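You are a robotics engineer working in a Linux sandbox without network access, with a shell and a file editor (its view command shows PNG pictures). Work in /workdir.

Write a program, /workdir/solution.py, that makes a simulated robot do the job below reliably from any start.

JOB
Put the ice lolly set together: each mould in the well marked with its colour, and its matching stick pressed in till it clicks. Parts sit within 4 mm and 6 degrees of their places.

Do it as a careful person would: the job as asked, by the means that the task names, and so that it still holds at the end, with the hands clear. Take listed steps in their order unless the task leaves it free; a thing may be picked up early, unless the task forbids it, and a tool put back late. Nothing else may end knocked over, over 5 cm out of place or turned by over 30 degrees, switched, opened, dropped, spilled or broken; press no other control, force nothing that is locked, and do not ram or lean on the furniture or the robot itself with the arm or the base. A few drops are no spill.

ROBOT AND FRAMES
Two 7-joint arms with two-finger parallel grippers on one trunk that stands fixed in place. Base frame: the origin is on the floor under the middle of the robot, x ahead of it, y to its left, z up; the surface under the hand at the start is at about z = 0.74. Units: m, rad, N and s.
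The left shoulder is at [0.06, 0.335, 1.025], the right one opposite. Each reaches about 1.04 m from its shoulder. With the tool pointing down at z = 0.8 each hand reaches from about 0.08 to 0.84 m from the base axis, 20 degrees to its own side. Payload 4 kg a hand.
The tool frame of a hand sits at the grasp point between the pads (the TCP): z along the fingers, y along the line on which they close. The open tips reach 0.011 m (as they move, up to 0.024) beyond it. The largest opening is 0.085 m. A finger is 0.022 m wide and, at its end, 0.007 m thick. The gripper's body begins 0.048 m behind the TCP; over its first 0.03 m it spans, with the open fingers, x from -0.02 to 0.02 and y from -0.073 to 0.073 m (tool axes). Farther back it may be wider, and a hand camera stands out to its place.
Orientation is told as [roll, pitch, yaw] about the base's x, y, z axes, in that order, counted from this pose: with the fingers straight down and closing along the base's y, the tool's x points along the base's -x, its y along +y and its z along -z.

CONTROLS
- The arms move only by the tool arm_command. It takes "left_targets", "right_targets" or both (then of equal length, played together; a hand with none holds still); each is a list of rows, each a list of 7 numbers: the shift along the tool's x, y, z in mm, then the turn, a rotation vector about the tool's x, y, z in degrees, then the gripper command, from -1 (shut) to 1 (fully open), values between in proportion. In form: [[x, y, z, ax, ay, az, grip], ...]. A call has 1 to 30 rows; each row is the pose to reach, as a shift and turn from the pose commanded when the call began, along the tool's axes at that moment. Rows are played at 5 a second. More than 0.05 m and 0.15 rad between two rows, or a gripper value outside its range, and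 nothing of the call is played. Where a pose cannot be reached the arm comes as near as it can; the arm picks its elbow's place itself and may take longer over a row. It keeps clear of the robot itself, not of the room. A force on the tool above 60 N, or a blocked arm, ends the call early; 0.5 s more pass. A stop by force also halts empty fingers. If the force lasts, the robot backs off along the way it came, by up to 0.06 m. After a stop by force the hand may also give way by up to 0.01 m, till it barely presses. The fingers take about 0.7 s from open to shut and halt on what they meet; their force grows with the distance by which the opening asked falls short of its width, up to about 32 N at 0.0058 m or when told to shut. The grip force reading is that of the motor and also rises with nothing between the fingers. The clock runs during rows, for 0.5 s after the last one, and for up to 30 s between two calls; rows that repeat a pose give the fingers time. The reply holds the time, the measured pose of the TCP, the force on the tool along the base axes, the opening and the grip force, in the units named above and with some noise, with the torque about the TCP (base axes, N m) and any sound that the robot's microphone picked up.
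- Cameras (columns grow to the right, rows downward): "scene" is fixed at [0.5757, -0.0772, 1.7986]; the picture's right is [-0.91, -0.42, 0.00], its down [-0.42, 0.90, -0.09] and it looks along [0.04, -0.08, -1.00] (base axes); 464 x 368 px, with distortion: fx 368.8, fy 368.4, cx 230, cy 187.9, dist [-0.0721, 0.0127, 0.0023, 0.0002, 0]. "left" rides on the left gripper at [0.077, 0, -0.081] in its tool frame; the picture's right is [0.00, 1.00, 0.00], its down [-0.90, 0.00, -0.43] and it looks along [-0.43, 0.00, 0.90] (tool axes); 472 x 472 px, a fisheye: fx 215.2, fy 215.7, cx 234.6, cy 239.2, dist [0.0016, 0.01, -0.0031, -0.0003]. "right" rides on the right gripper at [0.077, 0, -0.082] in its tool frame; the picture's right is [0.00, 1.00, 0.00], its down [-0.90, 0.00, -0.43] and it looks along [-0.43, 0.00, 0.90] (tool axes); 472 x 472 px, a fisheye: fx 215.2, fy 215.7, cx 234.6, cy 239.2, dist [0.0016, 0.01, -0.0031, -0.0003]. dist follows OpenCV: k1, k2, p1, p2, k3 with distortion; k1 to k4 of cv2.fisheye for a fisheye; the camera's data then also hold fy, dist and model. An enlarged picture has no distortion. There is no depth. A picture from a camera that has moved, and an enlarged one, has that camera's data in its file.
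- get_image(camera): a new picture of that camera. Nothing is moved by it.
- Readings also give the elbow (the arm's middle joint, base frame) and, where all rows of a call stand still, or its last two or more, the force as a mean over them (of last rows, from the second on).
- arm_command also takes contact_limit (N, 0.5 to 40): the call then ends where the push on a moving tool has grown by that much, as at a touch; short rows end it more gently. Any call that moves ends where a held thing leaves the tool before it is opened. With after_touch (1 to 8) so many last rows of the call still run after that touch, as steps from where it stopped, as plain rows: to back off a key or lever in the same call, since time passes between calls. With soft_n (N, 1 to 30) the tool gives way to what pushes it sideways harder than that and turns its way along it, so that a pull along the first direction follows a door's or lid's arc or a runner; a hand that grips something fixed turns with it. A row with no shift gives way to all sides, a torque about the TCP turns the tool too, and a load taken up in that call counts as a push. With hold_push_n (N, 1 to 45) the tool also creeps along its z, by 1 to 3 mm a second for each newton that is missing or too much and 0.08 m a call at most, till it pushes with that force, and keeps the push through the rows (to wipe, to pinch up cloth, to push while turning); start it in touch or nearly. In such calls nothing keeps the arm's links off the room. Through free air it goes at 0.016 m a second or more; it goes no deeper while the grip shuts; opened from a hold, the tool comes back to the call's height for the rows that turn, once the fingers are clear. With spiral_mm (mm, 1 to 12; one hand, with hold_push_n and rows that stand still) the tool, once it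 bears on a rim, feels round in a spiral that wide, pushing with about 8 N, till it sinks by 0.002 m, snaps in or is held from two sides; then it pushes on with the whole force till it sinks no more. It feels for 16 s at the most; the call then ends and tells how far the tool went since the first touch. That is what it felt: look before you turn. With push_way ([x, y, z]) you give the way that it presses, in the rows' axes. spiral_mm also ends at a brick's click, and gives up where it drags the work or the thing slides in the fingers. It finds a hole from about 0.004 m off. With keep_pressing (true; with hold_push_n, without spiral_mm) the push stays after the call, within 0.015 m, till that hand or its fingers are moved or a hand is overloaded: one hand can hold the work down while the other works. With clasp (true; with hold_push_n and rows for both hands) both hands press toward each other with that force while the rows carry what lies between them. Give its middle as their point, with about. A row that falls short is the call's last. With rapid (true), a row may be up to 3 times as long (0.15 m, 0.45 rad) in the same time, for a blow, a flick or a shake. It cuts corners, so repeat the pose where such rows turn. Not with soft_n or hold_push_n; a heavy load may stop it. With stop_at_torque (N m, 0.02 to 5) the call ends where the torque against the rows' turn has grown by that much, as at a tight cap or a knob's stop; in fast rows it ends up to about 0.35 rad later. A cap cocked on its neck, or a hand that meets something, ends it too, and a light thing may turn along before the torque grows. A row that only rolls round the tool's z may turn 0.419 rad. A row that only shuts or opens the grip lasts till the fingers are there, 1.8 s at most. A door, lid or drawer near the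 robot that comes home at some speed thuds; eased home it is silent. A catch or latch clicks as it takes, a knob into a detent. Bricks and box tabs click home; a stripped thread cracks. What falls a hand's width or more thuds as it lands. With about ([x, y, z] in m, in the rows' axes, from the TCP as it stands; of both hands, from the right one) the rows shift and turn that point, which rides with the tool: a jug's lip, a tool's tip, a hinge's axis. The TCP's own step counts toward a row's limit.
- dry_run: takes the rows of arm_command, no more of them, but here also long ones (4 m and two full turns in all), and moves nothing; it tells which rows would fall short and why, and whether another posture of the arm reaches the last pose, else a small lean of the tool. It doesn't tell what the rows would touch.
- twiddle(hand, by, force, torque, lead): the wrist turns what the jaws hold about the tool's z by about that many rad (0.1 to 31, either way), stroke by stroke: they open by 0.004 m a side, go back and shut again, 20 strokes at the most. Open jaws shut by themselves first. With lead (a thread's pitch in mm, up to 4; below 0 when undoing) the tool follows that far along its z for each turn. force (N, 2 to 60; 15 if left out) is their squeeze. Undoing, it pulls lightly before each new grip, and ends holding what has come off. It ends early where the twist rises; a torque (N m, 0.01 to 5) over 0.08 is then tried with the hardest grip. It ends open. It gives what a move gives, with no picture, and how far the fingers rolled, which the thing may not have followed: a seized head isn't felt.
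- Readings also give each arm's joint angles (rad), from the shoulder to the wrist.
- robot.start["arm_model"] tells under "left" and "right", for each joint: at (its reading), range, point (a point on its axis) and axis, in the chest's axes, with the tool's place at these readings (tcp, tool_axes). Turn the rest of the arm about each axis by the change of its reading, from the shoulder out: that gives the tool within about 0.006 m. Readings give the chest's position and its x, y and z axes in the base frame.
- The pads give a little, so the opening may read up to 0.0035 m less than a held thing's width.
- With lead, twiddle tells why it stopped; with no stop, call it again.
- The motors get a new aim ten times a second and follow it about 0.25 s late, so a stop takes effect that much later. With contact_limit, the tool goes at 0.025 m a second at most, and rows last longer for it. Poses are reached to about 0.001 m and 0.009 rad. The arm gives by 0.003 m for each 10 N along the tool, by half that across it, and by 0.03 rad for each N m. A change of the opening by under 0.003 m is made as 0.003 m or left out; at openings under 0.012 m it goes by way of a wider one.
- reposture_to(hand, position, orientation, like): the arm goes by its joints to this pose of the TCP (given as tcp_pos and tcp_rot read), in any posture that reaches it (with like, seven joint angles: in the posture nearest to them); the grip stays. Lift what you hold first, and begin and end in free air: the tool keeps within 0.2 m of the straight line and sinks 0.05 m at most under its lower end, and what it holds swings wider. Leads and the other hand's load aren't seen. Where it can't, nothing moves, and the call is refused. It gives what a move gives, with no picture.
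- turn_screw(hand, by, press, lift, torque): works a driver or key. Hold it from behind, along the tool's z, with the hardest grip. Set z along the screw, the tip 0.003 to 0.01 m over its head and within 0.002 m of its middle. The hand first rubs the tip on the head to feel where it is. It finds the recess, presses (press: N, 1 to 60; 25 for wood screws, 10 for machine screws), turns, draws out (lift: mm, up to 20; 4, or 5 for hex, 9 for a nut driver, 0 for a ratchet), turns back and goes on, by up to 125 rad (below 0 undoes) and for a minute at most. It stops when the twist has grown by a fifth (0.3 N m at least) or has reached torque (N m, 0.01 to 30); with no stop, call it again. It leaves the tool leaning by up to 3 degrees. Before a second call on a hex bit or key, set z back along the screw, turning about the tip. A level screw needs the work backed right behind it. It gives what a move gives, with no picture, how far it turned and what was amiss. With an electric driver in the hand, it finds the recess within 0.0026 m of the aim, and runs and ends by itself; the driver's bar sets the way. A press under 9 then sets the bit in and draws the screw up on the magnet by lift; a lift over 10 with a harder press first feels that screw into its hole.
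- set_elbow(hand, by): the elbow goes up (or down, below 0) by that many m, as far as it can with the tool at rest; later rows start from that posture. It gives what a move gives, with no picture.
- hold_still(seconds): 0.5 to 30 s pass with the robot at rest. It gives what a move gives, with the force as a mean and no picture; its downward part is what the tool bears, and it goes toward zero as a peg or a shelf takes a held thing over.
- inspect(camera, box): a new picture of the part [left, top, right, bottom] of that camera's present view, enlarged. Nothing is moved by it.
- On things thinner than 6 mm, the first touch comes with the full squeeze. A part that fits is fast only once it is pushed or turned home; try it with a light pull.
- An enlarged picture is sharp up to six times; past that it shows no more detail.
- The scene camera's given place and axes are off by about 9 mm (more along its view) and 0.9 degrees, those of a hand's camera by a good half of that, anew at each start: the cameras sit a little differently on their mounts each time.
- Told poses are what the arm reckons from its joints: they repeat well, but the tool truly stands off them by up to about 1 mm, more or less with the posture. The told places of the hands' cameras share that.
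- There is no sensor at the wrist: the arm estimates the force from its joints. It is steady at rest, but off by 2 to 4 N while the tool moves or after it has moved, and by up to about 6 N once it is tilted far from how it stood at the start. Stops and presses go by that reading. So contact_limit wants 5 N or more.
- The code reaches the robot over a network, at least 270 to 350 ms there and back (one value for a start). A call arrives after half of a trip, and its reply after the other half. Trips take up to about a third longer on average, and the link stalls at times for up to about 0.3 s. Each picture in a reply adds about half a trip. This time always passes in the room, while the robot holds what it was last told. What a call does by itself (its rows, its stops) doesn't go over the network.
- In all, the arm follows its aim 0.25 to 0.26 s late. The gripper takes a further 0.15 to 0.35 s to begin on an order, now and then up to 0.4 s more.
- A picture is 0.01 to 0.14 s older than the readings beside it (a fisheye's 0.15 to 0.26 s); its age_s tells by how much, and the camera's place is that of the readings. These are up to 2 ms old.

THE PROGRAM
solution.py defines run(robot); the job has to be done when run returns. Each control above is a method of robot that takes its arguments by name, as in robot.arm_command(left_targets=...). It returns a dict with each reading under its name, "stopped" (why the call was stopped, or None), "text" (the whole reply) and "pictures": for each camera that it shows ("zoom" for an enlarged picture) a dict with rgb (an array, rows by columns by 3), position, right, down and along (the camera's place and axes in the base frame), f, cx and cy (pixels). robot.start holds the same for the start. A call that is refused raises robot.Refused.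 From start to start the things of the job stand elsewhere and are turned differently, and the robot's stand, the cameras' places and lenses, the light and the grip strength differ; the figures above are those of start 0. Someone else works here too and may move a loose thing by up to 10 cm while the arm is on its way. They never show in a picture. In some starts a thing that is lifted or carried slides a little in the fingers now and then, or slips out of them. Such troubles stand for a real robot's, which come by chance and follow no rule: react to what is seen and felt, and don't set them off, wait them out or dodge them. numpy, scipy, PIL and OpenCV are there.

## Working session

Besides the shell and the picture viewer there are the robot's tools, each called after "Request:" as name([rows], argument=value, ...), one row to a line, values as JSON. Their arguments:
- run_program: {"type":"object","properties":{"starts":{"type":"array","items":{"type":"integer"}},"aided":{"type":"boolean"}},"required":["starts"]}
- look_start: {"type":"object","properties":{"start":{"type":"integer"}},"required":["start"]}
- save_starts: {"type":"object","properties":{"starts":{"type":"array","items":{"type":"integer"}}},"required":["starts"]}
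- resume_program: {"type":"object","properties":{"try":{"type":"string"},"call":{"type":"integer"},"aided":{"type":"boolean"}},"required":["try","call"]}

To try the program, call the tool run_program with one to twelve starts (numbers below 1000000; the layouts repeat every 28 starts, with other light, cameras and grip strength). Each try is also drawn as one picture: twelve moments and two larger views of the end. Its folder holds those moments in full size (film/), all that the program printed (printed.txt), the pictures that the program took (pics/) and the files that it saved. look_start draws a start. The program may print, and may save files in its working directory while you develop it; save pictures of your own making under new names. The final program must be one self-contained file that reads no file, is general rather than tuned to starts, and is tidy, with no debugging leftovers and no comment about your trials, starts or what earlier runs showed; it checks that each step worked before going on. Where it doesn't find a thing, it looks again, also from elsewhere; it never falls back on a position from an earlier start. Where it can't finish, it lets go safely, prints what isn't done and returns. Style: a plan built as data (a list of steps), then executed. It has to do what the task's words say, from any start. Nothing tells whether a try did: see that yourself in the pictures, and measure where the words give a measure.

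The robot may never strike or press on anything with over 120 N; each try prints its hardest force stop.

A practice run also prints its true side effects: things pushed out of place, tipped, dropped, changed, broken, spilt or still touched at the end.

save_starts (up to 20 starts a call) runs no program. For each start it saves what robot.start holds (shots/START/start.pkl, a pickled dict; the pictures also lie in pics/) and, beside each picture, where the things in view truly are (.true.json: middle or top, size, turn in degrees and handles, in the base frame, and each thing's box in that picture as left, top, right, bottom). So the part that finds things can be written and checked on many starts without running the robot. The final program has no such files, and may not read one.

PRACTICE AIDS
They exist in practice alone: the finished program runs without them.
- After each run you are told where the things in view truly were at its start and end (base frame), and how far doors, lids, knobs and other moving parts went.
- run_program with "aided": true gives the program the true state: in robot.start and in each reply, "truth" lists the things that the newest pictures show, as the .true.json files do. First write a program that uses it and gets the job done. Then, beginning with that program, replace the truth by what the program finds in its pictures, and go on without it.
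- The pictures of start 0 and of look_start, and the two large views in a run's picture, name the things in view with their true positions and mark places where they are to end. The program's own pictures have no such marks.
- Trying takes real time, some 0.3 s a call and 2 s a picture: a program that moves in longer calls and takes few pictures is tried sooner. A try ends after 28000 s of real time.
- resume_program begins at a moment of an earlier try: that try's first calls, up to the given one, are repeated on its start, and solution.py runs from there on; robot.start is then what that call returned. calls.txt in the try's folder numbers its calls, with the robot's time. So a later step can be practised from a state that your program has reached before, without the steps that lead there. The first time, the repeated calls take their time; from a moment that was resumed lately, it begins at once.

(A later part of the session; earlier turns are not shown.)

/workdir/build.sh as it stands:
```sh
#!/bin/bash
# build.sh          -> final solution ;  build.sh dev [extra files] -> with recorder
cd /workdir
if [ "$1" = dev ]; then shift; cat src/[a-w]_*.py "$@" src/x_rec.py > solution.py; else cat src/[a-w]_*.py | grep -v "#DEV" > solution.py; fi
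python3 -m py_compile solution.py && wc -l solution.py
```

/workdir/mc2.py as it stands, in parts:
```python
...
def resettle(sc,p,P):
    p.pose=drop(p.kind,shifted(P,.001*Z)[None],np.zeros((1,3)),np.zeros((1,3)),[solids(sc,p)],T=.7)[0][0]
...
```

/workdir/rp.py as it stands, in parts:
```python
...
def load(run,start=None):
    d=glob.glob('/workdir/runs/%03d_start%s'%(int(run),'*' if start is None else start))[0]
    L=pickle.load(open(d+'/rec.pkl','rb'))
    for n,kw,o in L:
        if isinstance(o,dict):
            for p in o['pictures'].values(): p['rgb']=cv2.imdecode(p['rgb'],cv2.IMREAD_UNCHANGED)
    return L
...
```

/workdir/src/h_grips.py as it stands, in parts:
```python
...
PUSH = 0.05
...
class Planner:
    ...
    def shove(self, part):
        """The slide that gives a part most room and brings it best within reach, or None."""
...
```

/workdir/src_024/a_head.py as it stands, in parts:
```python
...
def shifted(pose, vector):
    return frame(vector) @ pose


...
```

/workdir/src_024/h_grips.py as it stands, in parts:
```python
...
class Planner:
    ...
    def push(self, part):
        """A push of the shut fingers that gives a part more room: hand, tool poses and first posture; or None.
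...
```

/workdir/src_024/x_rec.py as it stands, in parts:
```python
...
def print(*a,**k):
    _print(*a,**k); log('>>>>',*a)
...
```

```bash
cd /workdir && cat src/h_grips.py; cat mc2.py
```

```text
# ---------------------------------------------------------------- choosing grips and stops on the way

@dataclass(eq=False)
class Grip:
    """A way to hold a part, and how unwelcome it is.

    Grasp is the tool's pose in the part's frame. Aim is that pose before the fingers close: where it
    differs, they come on askew and turn the part on the table as they close."""
    grasp: np.ndarray
    aim: np.ndarray
    width: float
    opening: float
    cost: float


# Part, closing axis, width, height on the part's axis, fingertips past that point (all mm), and the cost
# of each tilt (degrees from the part's axis; below 0 the camera is on the side of the part's foot).
GRIP_TABLE = [
    ("mould", X, 49.5, -16, 0, {-25: 0, -36: 0.1, -14: 0.4, 0: 1.2, 18: 1.5, 34: 1.8}),
    ("mould", Y, 25.6, -16, 0, {-25: 0, -36: 0.1, -14: 0.4, 0: 1.2, 18: 1.5, 34: 1.8}),
    ("mould", X, 49.5, -12, 2, {-48: 0.5, -60: 0.9}),
    ("mould", Y, 25.6, -12, 8, {-48: 0.5, -60: 0.9}),
    ("mould", X, 48, -24, 6, {-75: 1.2, -90: 1.2, -110: 1.2, 70: 1.5, 90: 1.2, 110: 1.2}),
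    ("mould", Y, 24, -24, 10, {-75: 1.2, -90: 1.2, -110: 1.2, 70: 1.5, 90: 1.2, 110: 1.2}),
    ("mould", X, 49.5, -8, 0, {-12: 2.2, 0: 2.3, 12: 2.5}),
    ("mould", Y, 25.6, -8, 0, {-12: 2.2, 0: 2.3, 12: 2.5}),
    ("mould", X, 43.5, -64, 0.5, {-124: 1.5, 124: 1.5, 133: 1.6}),
    ("stick", X, 28, 18, 1, {-50: 0, -58: 0.2, -44: 0.4}),
    ("stick", X, 28, 21, 2.5, {-66: 0.6, -75: 1.2}),
    ("stick", X, 28, 24, 11, {-30: 0, -15: 0.3, 0: 0.6, 18: 1.2, 34: 1.5}),
    ("stick", X, 28, 23, 4.5, {-90: 0.5, -106: 0.5, 75: 1.0, 90: 0.6, 106: 0.5}),
    ("stick", X, 28, 29, 2, {-122: 0.9, 122: 0.9}),
    ("stick", Y, 12, 25, 11, {-42: 0.3, -30: 0.2, -15: 0.4, 0: 0.7, 18: 1.3, 34: 1.6}),
    ("stick", Y, 12, 26, 6, {-55: 0.8, -75: 1.2, -90: 1.2, 75: 1.2, 90: 1.2}),
    ("stick", X, 57.6, 1.7, 7, {-75: 1.6, -90: 1.4, -106: 1.4, -130: 1.5, 75: 1.6, 90: 1.4, 106: 1.4, 130: 1.5}),
    ("stick", X, 12, -30, 9, {-80: 2, -106: 1.8, -130: 1.8, -148: 2, 80: 2, 106: 1.8, 130: 1.8, 148: 2}),
    ("stick", X, 12, -48, 7, {-80: 2.3, -106: 2.1, -130: 2.1, -150: 2.3, 80: 2.3, 106: 2.1, 130: 2.1, 150: 2.3}),
    ("stick", X, 12, -54, 4, {-106: 2.6, -118: 2.6, -132: 2.6, 106: 2.6, 118: 2.6, 132: 2.6}),
]
SKEWS = {-48: (-45, -25, 25, 45)}
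# Where else the fingers can get hold of a part: closing axis, width, a point, and fingertips past it (all mm).
PINCHES = {
    "mould": [(Y, 25.2 + 0.09 * z, (x, 0, z), -3) for x in (-12, 0, 12) for z in (-12, -42, -72)]
             + [(X, 50 + 0.09 * z, (0, 0, z), -2) for z in (-12, -42, -72)],
    "stick": [(Y, 12, (0, 0, 27), 0), (Y, 12, (0, 0, 30), -5), (X, 28, (0, 0, 31), 1), (X, 57.6, (0, 0, 2), 4),
              *((X, 12, (0, 0, z), 4) for z in (-24, -40, -56)), *((Y, 4, (0, 0, z), 3) for z in (-24, -40, -56)),
              *((Y, 33.6, (x, 0, 2), 3) for x in (-22, 0, 22))],
}
NEAR = 0.045
GIVE = 0.002
SQUEEZE = 0.0035
TWIST = 2.0
LIFTS = {"table": 0.05, "rim": 0.11, "seat": 0.11}
HANDY = np.array([0.52, -0.05])
PUSH = 0.05
# The way of a push, as (along, up) from its start, and which of these points the hand stops at.
PUSH_PATH = [(0, 0.11), (0, 0.07), (0, 0.035), (0, 0), (0.02, 0), (0.04, 0), (0.06, 0), (0.055, 0.05), (0.05, 0.11)]
PUSH_STOPS = [0, 3, 6, 8]
# Where a fingertip can drag a lying part: a point on its axis, and its half sizes there.
DRAG_SPOTS = {"mould": (mm(0, 0, -44), mm(23, 11, 0)), "stick": (mm(0, 0, 27), mm(14, 6, 0))}


def grips_for(kind):
    grips = []
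    for part, closing, width, height, past, costs in GRIP_TABLE:
        skews = np.radians([0, *SKEWS.get(height, ())])
        for tilt, side, skew in itertools.product(costs if part == kind else (), (0, np.pi), skews):
            axes = turn((side + closing[0] * np.pi / 2) * Z) @ turn(np.radians(tilt) * Y) @ TOOL_DOWN
            back = frame((past / 1000 - tip_reach(width / 1000)) * Z)
            up = RESTS[kind][0][2, :3] * (1, np.sign(-axes[1, 2]), 1)
            grasp, aim = (frame(mm(0, 0, height), turn(angle * up) @ axes) @ back for angle in (0, skew))
            opening = (width + 11 + 45 * abs(skew)) / 1000
            grips.append(Grip(grasp, aim, width / 1000, opening, costs[tilt] + 1.5 * abs(skew)))
    return grips


def pinches_for(kind):
    """Makeshift grips from all round a part, in groups that have one opening.

    They are square to it, or rolled if they close on its broad faces; from its edges these would slide off."""
    groups = []
    for (closing, width, point, past), roll in itertools.product(PINCHES[kind], (0, 0.3, 0.55)):
        if roll and closing is X:
            continue
        width, opening = width / 1000, min((width + 11 + 25 * roll) / 1000, OPEN)
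        back, cost = frame((past / 1000 - tip_reach(width)) * Z), 3 + 3 * roll + 2 * (width < 0.006)
        axes = np.c_[np.roll(closing, 2), closing, np.roll(closing, 1)]
        sites = [frame(mm(*point), spin @ axes) @ twin
                 for spin in many_turns(closing, np.arange(20) * np.pi / 10) for twin in TWINS]
        grips = [Grip(site @ back, site @ frame(axes=turn(angle * X)) @ back, width, opening, cost)
                 for site in sites for angle in sorted({-roll, roll})]
        shut = clearance(np.array([grip.grasp for grip in grips]), hand_boxes(width + 0.007), SOLIDS[kind])
        ways = np.array([[backed(grip.aim, distance) for distance in (0, 0.02, NEAR)] for grip in grips])
        coming = clearance(ways, hand_boxes(opening), SOLIDS[kind]).min(axis=1)
        groups.append([grip for grip, room in zip(grips, np.minimum(shut, coming)) if room > 0.001])
    return [group for group in groups if group]


def backed(tools, distance):
    return tools @ frame(-distance * Z)


def hovering(tools):
    """Where the empty hand comes to a grip from, and leaves it by."""
    return shifted(backed(tools, 0.075), 0.03 * Z)


@dataclass
class Move:
    """One carry of a part: by which hand and grip, to what sort of place, and to what pose there."""
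    hand: str
    grip: Grip
    place: str
    pose: np.ndarray


@dataclass
class Shove:
    """A slide of a part over the table by the shut fingers, from behind it or with their tips on top of it.

    The tool's poses are: over the start, the start, the end, and over the end; the posture is for the first."""
    hand: str
    on_top: bool
    poses: np.ndarray
    posture: np.ndarray


class Planner:
    """Finds the next carry of a part: to its seat, or to a stop from where another grip will do that."""

    def __init__(self, pilot, scene):
        self.pilot, self.scene = pilot, scene
        self.grips = {kind: grips_for(kind) for kind in RESTS}
        self.pinches = {kind: pinches_for(kind) for kind in RESTS}
        self.failed = []

    def dislike(self, hand, grip):
        """A grip's own cost, and more for each carry that has failed with it or with that hand."""
        return grip.cost + sum(blame * (0.5 * (hand == move.hand) + (grip is move.grip)) for move, blame in self.failed)

    def ways(self, hand, tools, place):
        """The cost and the postures of the arm at grips, over them, and backed away from them."""
        return self.pilot.postures(hand, np.stack([tools, shifted(tools, LIFTS[place] * Z), hovering(tools)], axis=1))

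    def costs(self, tools, grip, place, obstacles, slack=0.0):
        """For each tool pose and hand, the cost of taking or leaving a part; endless where it can't be done."""
        costs = np.full((len(tools), len(HANDS)), np.inf)
        boxes = hand_boxes(grip.opening, grip.width)
        rows = np.flatnonzero((tools[:, 2, 2] < -0.1) & (clearance(tools, boxes, [TABLE_TOP], 0.002) > 0.001 - slack))
        if len(rows):
            costs[rows] = np.array([self.ways(hand, tools[rows], place)[0] for hand in HANDS]).T
            rows = np.flatnonzero(np.isfinite(costs).any(axis=1))
        if len(rows):
            tools = tools[rows]
            path = np.stack([*(backed(tools, back) for back in (0, 0.015, 0.03, NEAR)), hovering(tools),
                             *(shifted(tools, up * Z) for up in (0.02, 0.045, 0.075))], axis=1)
            room = clearance(path, boxes, obstacles[1:], 0.008).min(axis=1)
            costs[rows] += np.where(room > 0.0005 - slack, 150 * (0.008 - room), np.inf)[:, None]
        return costs

    def pick_costs(self, part, grip, obstacles):
        """The cost for each hand of taking a part with a grip where it is."""
        aim = part.pose @ grip.aim
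        if not np.allclose(grip.aim, grip.grasp):
            turned = aim @ inverse(grip.grasp)
            if abs(turned[2, 2] - part.pose[2, 2]) > 0.1 or clearance(turned, SOLIDS[part.kind], obstacles[1:]) < 0:
                return np.full(len(HANDS), np.inf)
        return self.costs(aim[None], grip, "table", obstacles)[0]

    def perches(self, part):
        """A stick can wait askew on the rim of its own mould, far enough off the middle not to be gripped."""
        if part.kind == "mould":
            return []
        return [self.scene.seat(part) @ frame(mm(x, 0, 6), turn(np.radians(yaw) * Z))
                for yaw in (-60, -45, 45, 60, 90) for x in (-8, 8)]

    def spots(self, rests, obstacles):
        """Poses on free stretches of the table, for a part that rests in one of the given ways."""
        points = np.array(list(itertools.product(np.arange(0.41, 0.75, 0.03), np.arange(-0.65, 0.36, 0.03), [TABLE])))
        room = box_distance(points + 0.02 * Z, obstacles[1:]).min(axis=1)
        merit = np.minimum(room, 0.15) - 0.15 * np.linalg.norm(points[:, :2] - HANDY, axis=1)
        chosen = []
        for i in np.argsort(-merit):
            if room[i] > 0.08 and len(chosen) < 8 and all(np.linalg.norm(points[i] - other) > 0.11 for other in chosen):
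                chosen.append(points[i])
        yaws = np.arange(12) * np.pi / 6
        return [level(*point[:2], yaw) @ rest for point in chosen for yaw in yaws for rest in rests]

    def way_out(self, load):
        """A carry that ends with the held part as low as the grip allows, though it may then topple; or None."""
        obstacles, grasp = self.scene.obstacles(), load.grip.grasp
        held = carry(inverse(grasp), np.concatenate(PIECES[load.part.kind]))
        ends = np.vstack([held, tip_reach(0) * Z + 0.013 * X, tip_reach(0) * Z - 0.013 * X])
        tools = [leaning((0, 0, 0), 0, lean) for lean in (-0.6, 0, 0.5, 0.9)]
        rests = [shifted(tool, -carry(tool, ends)[:, 2].min() * Z) @ inverse(grasp) for tool in tools]
        poses = np.reshape(self.spots(rests, obstacles), (-1, 4, 4))
        costs = self.costs(poses @ grasp, load.grip, "table", obstacles, GIVE)[:, HANDS.index(load.hand)]
        costs += 100 * (poses[:, 2, 3] - TABLE)
        return Move(load.hand, load.grip, "table", poses[costs.argmin()]) if np.isfinite(costs).any() else None

    def seat_cost(self, part, grips, added=()):
        """The least cost of leaving a part in its seat with one of some grips, with some obstacles added."""
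        obstacles, seat = [*self.scene.obstacles(without=part), *added], self.scene.seat(part)
        return min(grip.cost + self.costs((seat @ grip.grasp)[None], grip, "seat", obstacles).min() for grip in grips)

    def hindrance(self, sticks, others):
        """How much harder some sticks are to press in once the others stand in their moulds."""
        extra = [solid for other in others for solid in moved(self.scene.seat(other), SOLIDS["stick"])]
        grips = self.grips["stick"][:6]
        return sum(min(self.seat_cost(stick, grips, extra), 4) - min(self.seat_cost(stick, grips), 4)
                   for stick in sticks)

    def next_move(self, part, load=None, places=("seat", "rim", "table"), away_from=None, thorough=False):
        """The best next carry of a part, from where it lies or from the hand; None if there is none.

        From the hand, or to get away from another part, any free stretch of the table will do.
        The unwelcome grips are considered for later carries only in a thorough search."""
        obstacles, started = self.scene.obstacles(without=part), self.scene.started(part)
        avoided = [] if away_from is None else [(frame(away_from.middle()), np.full(3, 0.1))]
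        grips = self.grips[part.kind] + ([load.grip] if load else [])
        own = np.array([[self.dislike(hand, grip) for grip in grips] for hand in HANDS])
        if load:
            entry = np.full((len(HANDS), len(grips)), np.inf)
            entry[HANDS.index(load.hand), -1] = 0
            own[:, -1] = np.inf
        else:
            entry = np.array([self.pick_costs(part, grip, obstacles) for grip in grips]).T + own
        to_go = np.full_like(entry, np.inf)
        stops = np.empty(entry.shape, object)
        rests = RESTS[part.kind][:1 + (part.kind == "mould") + thorough]
        layers = [("seat", 0, lambda: [self.scene.seat(part)]), ("rim", 3, lambda: self.perches(part)),
                  ("table", 3, lambda: self.spots(rests, obstacles + avoided))]
        for place, price, find in layers:
            found = find() if place in places and np.isfinite(entry).any() else []
            if not found:
                continue
            poses = np.array([pose @ twin for pose in found for twin in TWINS
                              if place != "seat" or not started or gap(pose @ twin, part.pose)[1] < TWIST])
            costs = np.full((len(poses), *entry.shape), np.inf)
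            for column, grip in enumerate(grips):
                if np.isfinite(entry[:, column]).any() or grip.cost < 1 or thorough:
                    slack = GIVE if load and grip is load.grip else 0
                    costs[..., column] = self.costs(poses @ grip.grasp, grip, place, obstacles, slack)
            for _ in range(2):
                onward = 0 if place == "seat" else price + (costs + own + to_go).min(axis=(1, 2), keepdims=True)
                totals = costs + (np.minimum(onward, 50) if (load or avoided) and place == "table" else onward)
                for index in map(tuple, np.argwhere(totals.min(axis=0) < to_go)):
                    best = totals[(slice(None), *index)].argmin()
                    to_go[index], stops[index] = totals[(best, *index)], (place, poses[best])
            if (entry + to_go).min() < 4.5:
                break
        self.last_cost = (entry + to_go).min()  #DEV
        if not np.isfinite(entry + to_go).any():
            return None if thorough else self.next_move(part, load, places, away_from, thorough=True)
        row, column = np.unravel_index(np.argmin(entry + to_go), entry.shape)
        return Move(HANDS[row], grips[column], *stops[row, column])

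    def pinch(self, part, slack=0.0):
        """Any way to get hold of a part that lies awkwardly, wherever it may go from there; or None."""
        obstacles, place = self.scene.obstacles(without=part), "seat" if self.scene.started(part) else "table"
        best, found = np.inf, None
        for grips in self.pinches[part.kind]:
            aims = part.pose @ np.array([grip.aim for grip in grips])
            costs = self.costs(aims, grips[0], "table", obstacles, slack)
            costs += [[self.dislike(hand, grip) for hand in HANDS] for grip in grips]
            if place == "seat":
                ends = self.scene.seat_like(part, part.pose) @ np.array([grip.grasp for grip in grips])
                costs += np.minimum(self.costs(ends, grips[0], "table", obstacles, slack), 10)
            if costs.min() < best:
                row, column = np.unravel_index(costs.argmin(), costs.shape)
                best, found = costs.min(), Move(HANDS[column], grips[row], place, part.pose)
        return found

    def shove(self, part):
        """The slide that gives a part most room and brings it best within reach, or None."""
        obstacles, corners, middle = self.scene.obstacles(without=part), part.corners(), part.middle()
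        spot, halves = DRAG_SPOTS[part.kind]
        top = carry(part.pose, spot) + (np.abs(part.pose[2, :3]) @ halves + 0.004) * Z
        paths, merits, on_top = [], [], []
        for angle in np.arange(24) * np.pi / 12:
            way = turn(angle * Z) @ X
            slides = np.outer(np.linspace(0, 2 * PUSH, 11), way)
            room = clearance(np.array([shifted(part.pose, slide + 0.002 * Z) for slide in slides]),
                             SOLIDS[part.kind], obstacles[1:], 0.045)
            remote = np.linalg.norm(np.maximum(np.abs((middle + slides)[:, :2] - HANDY) - (0.13, 0.4), 0), axis=1)
            gain = np.mean(room - 0.5 * remote) - (room[0] - 0.5 * remote[0])
            if gain < 0.0005 or room[:6].min() < min(room[0], 0.002) - 0.001:
                continue
            behind = middle + (np.min((corners - middle) @ way) - 0.017) * way
            behind[2] = max(corners[:, 2].min(), TABLE)
            tips = (behind, top) if abs(part.pose[2, 2]) < 0.6 else (behind,)
            for tip, quarter, lean in itertools.product(tips, range(8), (0, 0.3, 0.6, -0.3, -0.6)):
                start = leaning(tip + (0.004 + 0.011 * abs(lean)) * Z, angle + quarter * np.pi / 4, lean)
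                paths.append([shifted(backed(start, tip_reach(0)), along * way + up * Z) for along, up in PUSH_PATH])
                merits.append(40 * gain - abs(lean) - 0.2 * (quarter % 2) - 0.3 * (tip is top))
                on_top.append(tip is top)
        if not paths:
            return None
        paths, merits, boxes = np.array(paths), np.array(merits), hand_boxes(0)
        free = np.flatnonzero((clearance(paths, boxes, obstacles[1:], 0.004).min(axis=1) > 0.002)
                              & (clearance(paths[:, :4], boxes, part.boxes(), 0.004).min(axis=1) > 0.002))
        best, found = np.inf, None
        for hand in HANDS if len(free) else ():
            costs, postures = self.pilot.postures(hand, paths[free][:, PUSH_STOPS])
            i = np.argmin(costs - merits[free])
            if costs[i] - merits[free[i]] < best:
                best = costs[i] - merits[free[i]]
                found = Shove(hand, on_top[free[i]], paths[free[i], PUSH_STOPS], postures[i, 0])
        return found

    def clearing_move(self, part, seated=False):
        """The nearest loose part or seated mould that can be taken away from a part, and that carry; or None."""
        scene = self.scene
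        others = [other for other in scene.parts.values() if other is not part and other in scene.watched()]
        if seated:
            own = scene.parts["mould", part.colour]
            others = [other for other in others if other.seated and other.kind == "mould" and other is not own]
        else:
            others = [other for other in others if not scene.started(other)]
        distances = [box_distance(other.corners(), part.boxes()).min() for other in others]
        for i in np.argsort(distances):
            near = distances[i] < (0.03 if seated else 0.11)
            move = near and self.next_move(others[i], places=("table",), away_from=part)
            if move:
                return others[i], move
        return None


"""planner coverage on simulated landings: mc2.py [all|fail|seeds..]"""
from phys import *
D={d[0]:d for d in pickle.load(open('v/drops.pkl','rb'))}
def resettle(sc,p,P):
    p.pose=drop(p.kind,shifted(P,.001*Z)[None],np.zeros((1,3)),np.zeros((1,3)),[solids(sc,p)],T=.7)[0][0]
def solve(sc,pl,p):
    o=''
    for i in range(8):
        m=pl.next_move(p)
        if m is None:
            m=pl.pinch(p); tag=' PINCH'
            if m is None:
                u=pl.push(p)
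                if u:
                    d=(u[1][2]-u[1][1])[:3,3]; resettle(sc,p,shifted(p.pose,d*(1-0.015/np.linalg.norm(d)))); o+=' PUSH%s'%u[0][0]; continue
                c=pl.clearing_move(p)
                if c is None: m=pl.pinch(p,SQUEEZE); tag=' SQUEEZE'
                if m is None:
                    c=c or pl.clearing_move(p,True)
                    if c is None: return False,o+' NONE'
                    o+=' (%s%s)'%(c[0],'!'*c[0].seated); c[0].pose=c[1].pose; c[0].seated=False; resettle(sc,p,p.pose); continue
            o+=tag+m.hand[0]+gname(m.grip); load=Load(m.hand,p,m.grip); p.pose=None
            m=pl.next_move(p,load) or pl.way_out(load)
            if m is None: return False,o+' STUCK'
        o+=' '+m.hand[0].upper()+gname(m.grip)+{'seat':'','rim':'^','table':'_'}[m.place]; p.pose=m.pose
        if m.place=='seat': return True,o
        if m.place=='table' and not any(abs(abs(r[2,:3])-abs(p.pose[2,:3])).max()<.02 for r in RESTS[p.kind]): resettle(sc,p,m.pose); o+='~'
    return False,o+' LOOP'
def setup(seed):
    _,share,P,mv=D[seed]; rng,s,k,sc,p=base(seed); p.pose=P
    return s,k,sc,Planner(Pilot(Body(R(s)),sc),sc),p
def usable(seed):
    _,share,P,mv=D[seed]; rng,s,k,sc,p=base(seed); p.pose=P; low=p.corners()[:,2].min()-TABLE
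    near=min(box_distance(p.corners(),t.boxes()).min() for t in sc.known(without=p))
    if low<-.05 or mv>.03 or (low>.01 and P[2,2]>.95): return None
    return 'up' if low>.01 else 'near' if near<.05 else 'side' if abs(P[2,0])>.5 else 'free'
def one(seed):
    s,k,sc,pl,p=setup(seed); t0=time.process_time()
    near=min((box_distance(p.corners(),t.boxes()).min(),t.kind) for t in sc.known(without=p))
    d='%d L%d k%d %s %s xyz %s up %s near %.0f %s:'%(seed,s,k,p.kind,usable(seed),p.middle().round(2),p.pose[2,:3].round(1),near[0]*1000,near[1])
    ok,o=solve(sc,pl,p)
    return seed,ok,p.kind,usable(seed),d+o+' %.0fs'%(time.process_time()-t0)
if __name__=='__main__':
    import collections
    a=sys.argv[1]
    old=pickle.load(open('v/mc2.pkl','rb')) if os.path.exists('v/mc2.pkl') else {}
    if a=='all': seeds=[s for s in D if usable(s) in('up','near','side') or usable(s)=='free' and s%8==0]
    elif a=='fail': seeds=[s for s,r in old.items() if not r[1]]
    else: seeds=list(map(int,sys.argv[1:]))
    Rs=Pool(2).map(one,seeds,1); old.update({r[0]:r for r in Rs}); pickle.dump(old,open('v/mc2.pkl','wb'))
    H=collections.Counter((r[2],r[3],r[1]) for r in old.values())
    for k in sorted({k[:2] for k in H}): print(k,H[(*k,True)],'ok',H[(*k,False)],'failed')
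    for r in Rs:
        if not r[1] or a!='all': print(r[4])
```

```bash
cd /workdir && cp v/mc2.pkl v/mc2_old.pkl && python3 - <<'E'
import re
s=open('mc2.py').read()
s=s.replace("u=pl.push(p)","u=pl.shove(p)")
s=s.replace("d=(u[1][2]-u[1][1])[:3,3]; resettle(sc,p,shifted(p.pose,d*(1-0.015/np.linalg.norm(d)))); o+=' PUSH%s'%u[0][0]; continue","d=(u.poses[2]-u.poses[1])[:3,3]; resettle(sc,p,shifted(p.pose,d*(1-(0.003 if u.on_top else 0.015)/np.linalg.norm(d)))); o+=(' DRAG%s' if u.on_top else ' PUSH%s')%u.hand[0]; continue")
open('mc2.py','w').write(s)
E
head -20 phys.py; ./build.sh dev; python3 - <<'E'
import pickle,collections
old=pickle.load(open('/workdir/v/mc2_old.pkl','rb'))
H=collections.Counter((r[2],r[3],r[1]) for r in old.values())
for k in sorted({k[:2] for k in H}): print(k,H[(*k,True)],'ok',H[(*k,False)],'failed')
E
(time python3 mc2.py all) > v/mc2_out.txt 2>&1; cat v/mc2_out.txt
```

```text
"""dev: crude rigid-body drops (points against boxes) to get plausible landing poses"""
import os; os.environ['OPENBLAS_NUM_THREADS']='1'
from mc import *
def edge_points(boxes,step):
    P=[]
    for lo,hi in boxes:
        lo,hi=np.array(lo,float),np.array(hi,float)
        for a in range(3):
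            t=np.linspace(lo[a],hi[a],int((hi[a]-lo[a])/step)+2)
            for u in (lo,hi):
                for v in (lo,hi):
                    p=np.zeros((len(t),3)); p[:,a]=t; p[:,(a+1)%3]=u[(a+1)%3]; p[:,(a+2)%3]=v[(a+2)%3]; P.append(p)
    return np.concatenate(P)
def pts(kind):
    if kind=='mould':
        P=edge_points([((-1,-1,0),(1,1,1))],10)[:0]
        for z in np.linspace(0,1,13):
            a,b=24.5-4.5*z,12.7-4.2*z
            xs=np.linspace(-1,1,7 if z in(0,1) else 3)
            P=np.vstack([P]+[[x*a,s*b,-84.5*z] for x in xs for s in(-1,1)]+([[s*a,0,-84.5*z] for s in (-1,1)]))
2245 solution.py
('mould', 'free') 1 ok 0 failed
('mould', 'near') 215 ok 3 failed
('mould', 'side') 23 ok 0 failed
('mould', 'up') 61 ok 0 failed
('stick', 'free') 33 ok 0 failed
('stick', 'near') 359 ok 1 failed
('stick', 'side') 59 ok 1 failed
('stick', 'up') 133 ok 1 failed
Still running in the background as job /tmp/bash_jobs.1000/a89be33f761a (pid 11106).
```

```bash
cd /workdir && ls /tmp/bash_jobs.1000/a89be33f761a/ && cat /tmp/bash_jobs.1000/a89be33f761a/rc 2>/dev/null; cat v/mc2_out.txt; ps aux | grep mc2 | head
```

```text
pid
stderr
stdout
waiter
agent    11256  0.0  0.0   4320  2644 ?        S    18:38   0:00 grep mc2
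```

```bash
cd /workdir && cat src/a_head.py src/f_body.py src/f_scene.py
```

```text
"""Puts the ice lolly set together: each mould into the well of its colour, then its stick in till it clicks.

The hands' cameras find the stand, its colour labels and the parts. One arm works at a time. Each part is carried
to its seat with a grip that suits both ends, or by way of a stop where the grip is changed. Every step checks its
outcome, and after a setback the things are looked at anew. The plan and its execution are at the end of the file.
"""
import itertools
from dataclasses import dataclass, replace

import cv2
import numpy as np
from scipy.linalg import block_diag
from scipy.optimize import least_squares
from scipy.spatial import ConvexHull
from scipy.spatial.transform import Rotation

HANDS = ("left", "right")
COLOURS = ("purple", "blue", "green", "yellow", "orange", "red")
X, Y, Z = np.eye(3)
TOOL_DOWN = np.diag([-1.0, 1.0, -1.0])
TABLE = 0.74
OPEN = 0.085


class Setback(Exception):
    """Something did not go as planned, at a place if that is known; after a new look it can be tried again."""

    def __init__(self, message, place=None):
        super().__init__(message)
        self.place = place


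class Mishap(Setback):
    """A setback that came by chance and tells little about the plan: a part slipped, or a thing was moved."""


class Hindered(Setback):
    """A step can't be taken as things stand; it may be once others are done."""


# ---------------------------------------------------------------- rigid motions

def turn(vector):
    return Rotation.from_rotvec(vector).as_matrix()


def turn_vector(matrix):
    return Rotation.from_matrix(matrix).as_rotvec()


def frame(position=(0, 0, 0), axes=None):
    pose = np.eye(4)
    pose[:3, 3] = position
    if axes is not None:
        pose[:3, :3] = axes
    return pose


def level(x, y, yaw, z=TABLE):
    return frame((x, y, z), turn(yaw * Z))


def nudge(vector):
    """A small motion: three shifts, then a rotation vector."""
    return frame(vector[:3], turn(vector[3:6]))


def as_vector(pose):
    return np.r_[pose[:3, 3], turn_vector(pose[:3, :3])]


def inverse(pose):
    axes = pose[:3, :3].T
    return frame(-axes @ pose[:3, 3], axes)


def carry(pose, points):
    return np.asarray(points) @ pose[:3, :3].T + pose[:3, 3]


def shifted(pose, vector):
    return frame(vector) @ pose


def gap(a, b):
    """Distance and angle between two poses."""
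    cosine = (np.sum(a[:3, :3] * b[:3, :3]) - 1) / 2
    return np.linalg.norm(a[:3, 3] - b[:3, 3]), np.arccos(np.clip(cosine, -1, 1))


def between(a, b, share):
    spin = turn(share * turn_vector(b[:3, :3] @ a[:3, :3].T))
    return frame(a[:3, 3] + share * (b[:3, 3] - a[:3, 3]), spin @ a[:3, :3])


def unit(vector):
    return vector / np.maximum(np.linalg.norm(vector, axis=-1, keepdims=True), 1e-12)


def heading(pose):
    return np.arctan2(pose[1, 0], pose[0, 0])


def many_turns(axis, angles):
    """Rotation matrices about one unit axis, for an array of angles."""
    cross = np.cross(np.eye(3), axis)
    sine, cosine = np.sin(angles)[..., None, None], np.cos(angles)[..., None, None]
    return np.eye(3) + sine * cross + (1 - cosine) * (cross @ cross)


# ---------------------------------------------------------------- the robot

@dataclass(eq=False)
class Thing:
    kind: str
    colour: str = ""
    pose: np.ndarray = None
    seated: bool = False
    clicked: bool = False
    vain_searches: int = 0

    def __str__(self):
        return f"{self.colour} {self.kind}".strip()

    def boxes(self):
        return moved(self.pose, SOLIDS[self.kind])

    def pieces(self):
        return [carry(self.pose, piece) for piece in PIECES[self.kind]]

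    def middle(self):
        return np.mean([pose[:3, 3] for pose, _ in self.boxes()], axis=0)

    def corners(self):
        return carry(self.pose, PLATE) if self.kind == "stand" else np.concatenate(self.pieces())


@dataclass
class Load:
    """A part in a hand; the grip tells how it sat there at the last look."""
    hand: str
    part: Thing
    grip: "Grip"


class Body:
    """The robot's controls in terms of poses, with its newest readings."""

    def __init__(self, robot):
        self.robot = robot
        self.readings = dict(robot.start)
        chest = np.array(robot.start["chest position"])
        self.arms = {hand: Arm(robot.start["arm_model"][hand], chest) for hand in HANDS}
        pictures = robot.start["pictures"]
        self.tints = {camera: grey_balance(picture["rgb"]) for camera, picture in pictures.items()}
        self.mounts = {camera: np.eye(4) for camera in pictures}
        self.lenses = {hand: View(pictures[hand], hand, self.tints[hand]) for hand in HANDS}
        self.cameras = {hand: inverse(self.pose(hand)) @ self.lenses[hand].told for hand in HANDS}
        self.openings = dict.fromkeys(HANDS, OPEN)
        self.load = None
        self.last_taken = None

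    def pose(self, hand):
        axes = Rotation.from_euler("xyz", self.readings[f"{hand}_tcp_rot"]).as_matrix() @ TOOL_DOWN
        return frame(self.readings[f"{hand}_tcp_pos"], axes)

    def posture(self, hand):
        return np.array(self.readings[f"{hand}_joint angles"])

    def width(self, hand):
        return max(self.readings[f"{hand}_width"], 0.0)

    def holds(self, hand):
        return self.load is not None and self.load.hand == hand

    def held(self):
        """The part in the hand, where it is now."""
        load = self.load
        return Thing(load.part.kind, load.part.colour, self.pose(load.hand) @ inverse(load.grip.grasp))

    def boxes(self, hand):
        """The hand and what it holds, in the tool's frame."""
        held = moved(inverse(self.load.grip.grasp), SOLIDS[self.load.part.kind]) if self.holds(hand) else []
        return hand_boxes(self.width(hand)) + held

    def note(self, reply):
        """Takes in a reply. A click is the last taken part's; a held part that has left the fingers is a setback."""
        self.readings.update(reply)
        if self.last_taken and any(word in str(reply.get("heard")) for word in ("snap", "click")):
            self.last_taken.clicked = True
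        if self.load is not None and "left the tool" in str(reply.get("stopped")):
            self.note(self.robot.hold_still(seconds=1))
            self.readings["stopped"] = reply["stopped"]
        if self.load is not None and self.width(self.load.hand) < 0.002:
            part, below = self.load.part, np.r_[self.held().middle()[:2], TABLE + 0.03]
            self.load = None
            raise Mishap(f"the {part} slipped out of the fingers", below)
        return reply

    def play(self, hand, rows, **stops):
        grip = 2 * self.openings[hand] / OPEN - 1
        targets = [[float(value) for value in (*(1000 * row[:3]), *np.degrees(row[3:]), grip)] for row in rows]
        try:
            return self.note(self.robot.arm_command(**{f"{hand}_targets": targets}, **stops))
        except self.robot.Refused as refusal:
            raise Setback(f"a move was refused: {refusal}") from refusal

    def slide(self, hand, goal, pace=0.025, **stops):
        """Moves the tool straight to a pose; tells whether it came there without a stop."""
        way = as_vector(inverse(self.pose(hand)) @ goal)
        needed = max(np.linalg.norm(way[:3]) / pace, np.linalg.norm(way[3:]) / 0.1)
        count = int(np.clip(np.ceil(needed), 1, 28))
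        rows = [way * min(i / count, 1) for i in range(1, count + 3)]
        return not self.play(hand, rows, **stops)["stopped"]

    def go(self, hand, goal, **options):
        if not self.slide(hand, goal, **options):
            raise Setback(f"the {hand} hand was stopped: {self.readings['stopped']}")
        if gap(self.pose(hand), goal)[0] > 0.008:
            raise Setback(f"the {hand} hand fell short of its aim")

    def bear(self, hand, goal, limit):
        """Moves slowly towards a pose till the tool bears on something, and leaves no push on it."""
        if self.slide(hand, goal, pace=0.002, contact_limit=limit):
            self.play(hand, [as_vector(inverse(goal) @ self.pose(hand))] * 2)

    def follow(self, hand, poses):
        """Takes the tool through closely spaced poses; tells whether the arm kept up with them."""
        for first in range(0, len(poses), 24):
            stretch = poses[first:first + 24]
            rows = [as_vector(inverse(self.pose(hand)) @ pose) for pose in stretch]
            if self.play(hand, rows + rows[-1:])["stopped"]:
                raise Setback(f"the {hand} hand was stopped: {self.readings['stopped']}")
            if np.any(np.array(gap(self.pose(hand), stretch[-1])) > (0.01, 0.04)):
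                return False
        return True

    def grip(self, hand, width):
        if abs(width - self.openings[hand]) > 0.001:
            self.openings[hand] = width
            self.play(hand, [np.zeros(6)])

    def swing(self, hand, posture):
        """Goes by the joints to a posture; tells whether the robot agreed to."""
        goal = self.arms[hand].forward(posture)[0][0]
        angles = Rotation.from_matrix(goal[:3, :3] @ TOOL_DOWN).as_euler("xyz")
        try:
            reply = self.robot.reposture_to(hand=hand, position=goal[:3, 3].tolist(),
                                            orientation=angles.tolist(), like=posture.tolist())
        except self.robot.Refused:
            return False
        if self.note(reply)["stopped"]:
            raise Setback(f"the {hand} arm was stopped: {reply['stopped']}")
        return True

    def look(self, hand, points=None, past_load=True):
        """A picture from a hand's camera: all of it, or enlarged round some points."""
        if points is None:
            reply, name = self.robot.get_image(camera=hand), hand
        else:
            lens = self.lenses[hand]
            pixels = lens.project(points, self.pose(hand) @ self.cameras[hand] @ self.mounts[hand])
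            low, high = pixels.min(axis=0), pixels.max(axis=0)
            size = np.array(lens.paint.shape[::-1]) - 1
            half = np.clip((high - low).max() / 2 + 18, 45, 150)
            middle = np.clip((low + high) / 2, half, size - half)
            corners = [int(value) for value in (*(middle - half), *(middle + half))]
            reply, name = self.robot.inspect(camera=hand, box=corners), "zoom"
        self.note(reply)
        view = View(reply["pictures"][name], hand, self.tints[hand], self.mounts[hand])
        view.blinds = moved(self.pose(hand), finger_boxes(self.width(hand)) + [box((-20, -66, -92), (20, 66, -46))])
        if self.load is not None and past_load:
            view.blinds += [(pose, half + 0.003) for pose, half in self.held().boxes()]
            view.paint[view.covered_by(self.held().pieces())] = UNSURE
        return view


# ---------------------------------------------------------------- what is known of the table

SEARCHES = 3


def nearest(views, thing):
    """The few views that were taken from nearest to a thing."""
    distances = [np.linalg.norm(view.pose[:3, 3] - thing.middle()) for view in views]
    return [views[i] for i in np.argsort(distances)[:4] if distances[i] < 0.6]


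class Scene:
    """The things on the table; one whose place isn't known, or that is in a hand, has no pose."""

    def __init__(self):
        self.stand, self.leaflet = Thing("stand"), Thing("leaflet")
        self.holders = [Thing("holder", "wood"), Thing("holder", "wood")]
        self.parts = {(kind, colour): Thing(kind, colour) for kind in RESTS for colour in COLOURS}
        self.well_colours = None
        self.stand_lost = False
        self.sure = False

    def loose(self):
        return [self.stand, *self.holders, *self.parts.values()]

    def known(self, without=None):
        return [thing for thing in [self.leaflet, *self.loose()] if thing.pose is not None and thing is not without]

    def obstacles(self, without=None):
        return [TABLE_TOP, *ROOM, *(solid for thing in self.known(without) for solid in thing.boxes())]

    def well(self, colour):
        return self.stand.pose @ frame(WELLS[self.well_colours.index(colour)] + SEAT_HEIGHT * Z)

    def seat(self, part):
        """Where a part belongs: a mould in its well, a stick in its mould."""
        mould = self.parts["mould", part.colour]
        return mould.pose if part.kind == "stick" and mould.seated else self.well(part.colour)

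    def seat_like(self, part, pose):
        """A part's seat, the way round that is nearer to a pose."""
        return min((self.seat(part) @ twin for twin in TWINS), key=lambda seat: gap(seat, pose)[1])

    def watched(self):
        """The loose things whose places are known; a mould that has its stick in it is watched by that stick."""
        return [thing for thing in self.loose() if thing.pose is not None
                and not (thing.kind == "mould" and self.started(self.parts["stick", thing.colour]))]

    def in_place(self, part):
        distance, angle = twin_gap(part.pose @ frame(-0.02 * Z), self.well(part.colour) @ frame(-0.02 * Z))
        return distance < 0.007 and angle < np.radians(10) and part.pose[2, 2] > np.cos(np.radians(5))

    def settle(self, part):
        """Notes whether a part is done with: a mould down in its well, or a stick that clicked into one that is."""
        part.seated = part.pose is not None and (part.clicked or part.kind == "mould") and self.in_place(part)
        if part.seated:
            part.pose = self.well(part.colour)

    def started(self, part):
        """Whether a part is so far into its seat that it only has to be set straight and pushed down.

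        That holds for a mould that leans in its well, and for a stick that its mould grips."""
        if part.pose is None or part.kind == "stick" and not self.parts["mould", part.colour].seated:
            return False
        offset = inverse(self.seat(part)) @ part.pose
        aside, lean = np.linalg.norm(carry(offset, -0.045 * Z)[:2]), np.linalg.norm(offset[:2, 2])
        return (offset[2, 2] > 0.94 and aside < 0.0045 + 0.01 * lean
                and offset[2, 3] < (GRIPPED if part.kind == "stick" else 0.02))

    def riders(self, pose):
        """The parts that sit in the stand, as they stand with it at a pose."""
        seats = {colour: pose @ frame(well + SEAT_HEIGHT * Z) for colour, well in zip(self.well_colours, WELLS)}
        return [Thing(part.kind, part.colour, seats[part.colour]) for part in self.parts.values() if part.seated]

    def fit_stand(self, pose, views, reach):
        """Fits the stand by its labels and the parts that sit in it."""
        shapes = {colour: [LABEL + site] for colour, site in zip(self.well_colours, LABELS)}
        for rider in self.riders(np.eye(4)):
            shapes[rider.colour] += rider.pieces()
        screens = {colour: moved(pose, [box((-115, -65, 0), (115, 65, 38))])
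                   + [solid for rider in self.riders(pose) if rider.colour != colour for solid in rider.boxes()]
                   for colour in shapes}
        others = [thing for thing in self.known(without=self.stand) if not thing.seated]
        return fit_pose(shapes, views, pose, FLAT, reach, others, screens=screens)

    def fit(self, thing, views, reach=0.006):
        if thing is self.stand:
            return self.fit_stand(thing.pose, views, reach)
        guess = self.well(thing.colour) if thing.seated else thing.pose
        spread = FLAT if thing.kind == "holder" else SEATED if thing.seated else LYING
        return fit_pose({thing.colour: PIECES[thing.kind]}, views, guess, spread, reach, self.known(without=thing))

    def doubts(self, view, point):
        """The things round a point that a view shows not to be where they were."""
        fits = {thing: self.fit(thing, [view]) for thing in self.watched()
                if box_distance(point, thing.boxes()).min() < 0.24
                and np.linalg.norm(thing.middle() - view.pose[:3, 3]) < 0.42}
        for thing, fit in fits.items():  #DEV
            if fit.fails() or fit.holds(0.8, 0.15) and gap(fit.pose, thing.pose)[0] > 0.006: log('doubt', thing, fit, thing.pose, thing.pose[:3, 3], np.linalg.norm(view.pose[:3, 3] - thing.middle()))  #DEV
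        return [thing for thing, fit in fits.items() if fit.fails() or fit.holds(0.8, 0.15)
                and gap(fit.pose, thing.pose)[0] > 0.003 + 0.025 * gap(view.pose, thing.pose)[0]]

    def place_stand(self, pose):
        """Puts the stand at a pose, with the parts that sit in it."""
        for part in self.parts.values():
            if self.started(part) and not part.seated:
                part.pose = pose @ inverse(self.stand.pose) @ part.pose
        self.stand.pose = pose
        for part in self.parts.values():
            if part.seated:
                part.pose = self.well(part.colour)

    def refresh_stand(self, views):
        """Checks the stand against the views, and follows it if it was moved; tells whether it isn't lost."""
        fit = self.fit(self.stand, views)
        if fit.seen > 0.1 and fit.agree < 0.75:
            spots = {colour: site + np.outer([-0.014, 0.014], X) for colour, site in zip(self.well_colours, LABELS)}
            for rider in self.riders(np.eye(4)):
                core = [mm(-17, 0, -12), mm(17, 0, -12)] if rider.kind == "mould" else [mm(0, 0, 28)]
                spots[rider.colour] = np.vstack([spots[rider.colour], carry(rider.pose, core)])
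            other = self.fit_stand(track_stand(views, self.stand.pose, spots), views, 0.006)
            fit = other if other.holds(fit.agree + 0.1) else fit
        log('stand', fit, self.stand.pose, len(views))  #DEV
        if fit.holds(0.6):
            self.place_stand(fit.pose)
        return fit.holds(0.6) or not fit.fails()

    def find_in_mould(self, stick, views):
        """Looks for a stick in its mould, and for the two in their well, where they may lean."""
        mould, well = self.parts["mould", stick.colour], self.well(stick.colour)
        others, views = self.known(without=mould), nearest(views, Thing("stick", pose=well))
        if not any(view.paint_at(view.project(well[:3, 3])) == PAINT[stick.colour] for view in views):
            return
        fits = []
        for height, lean in itertools.product((0, 0.008, 0.016, 0.028), (0 * X, X, -X, Y, -Y)):
            pieces = PIECES["stick"] + [piece - height * Z for piece in PIECES["mould"]]
            guess = well @ frame(-SEAT_HEIGHT * Z, turn(0.2 * lean)) @ frame((SEAT_HEIGHT + height) * Z)
            fits.append(fit_pose({stick.colour: pieces}, views, guess, LEANING, 0.008, others))
        best = max(fits, key=lambda fit: fit.agree)
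        log('in mould', stick, best, well)  #DEV
        if best.holds(0.75, 0.3):
            stick.pose, mould.pose, mould.seated = best.pose, well, True

    def recheck(self, things, views):
        """Corrects the poses of things, and forgets those that the views deny; tells whether there were any."""
        for thing in things:
            fit = self.fit(thing, nearest(views, thing))
            if fit.fails():
                thing.pose, thing.seated = None, False
            elif fit.holds(0.7, 0.2):
                thing.pose = fit.pose
        return any(thing.pose is None for thing in things)

    def find_missing(self, views, held):
        for thing in self.missing(held):
            if thing.kind == "stick":
                self.find_in_mould(thing, views)
        for colour in ("wood", *COLOURS):
            while wanted := [thing for thing in self.missing(held) if thing.colour == colour]:
                found = search(sorted({thing.kind for thing in wanted}), colour, views, self.known())
                if found is None:
                    break
                next(thing for thing in wanted if thing.kind == found[0]).pose = found[1].pose

    def refresh(self, views, held=None):
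        """Checks all things against the views, and searches them for those that are not where they were.

        The seated moulds come last, since a stick that lies on one spoils its outline till it is found."""
        self.stand_lost = not self.refresh_stand(nearest(views, self.stand))
        if self.stand_lost:
            return
        if self.leaflet.pose is None:
            self.leaflet.pose = find_leaflet(views, self.well_colours)
        moulds = [part for part in self.parts.values() if part.kind == "mould" and part.seated]
        self.recheck([thing for thing in self.watched() if thing not in (self.stand, *moulds)], views)
        self.find_missing(views, held)
        if self.recheck([thing for thing in self.watched() if thing in moulds], views):
            self.find_missing(views, held)
        for part in self.parts.values():
            self.settle(part)

    def missing(self, held=None):
        return [thing for thing in self.loose() if thing.pose is None and thing is not held]

    def sought(self, held=None):
        """The missing things that are still worth a search."""
        return [thing for thing in self.missing(held) if thing.vain_searches < SEARCHES]

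    def hints(self, thing, views):
        """Places where a patch of a missing thing's colour shows, the largest first."""
        found = patches(views, thing.kind, thing.colour, self.known())
        places = []
        for view, blob, _ in sorted(found, key=lambda patch: -len(patch[1])):
            place = view.at_height(blob.mean(axis=0), TABLE + 0.03)[0]
            if all(np.linalg.norm(place - other) > 0.12 for other in places):
                places.append(place)
        return places
```

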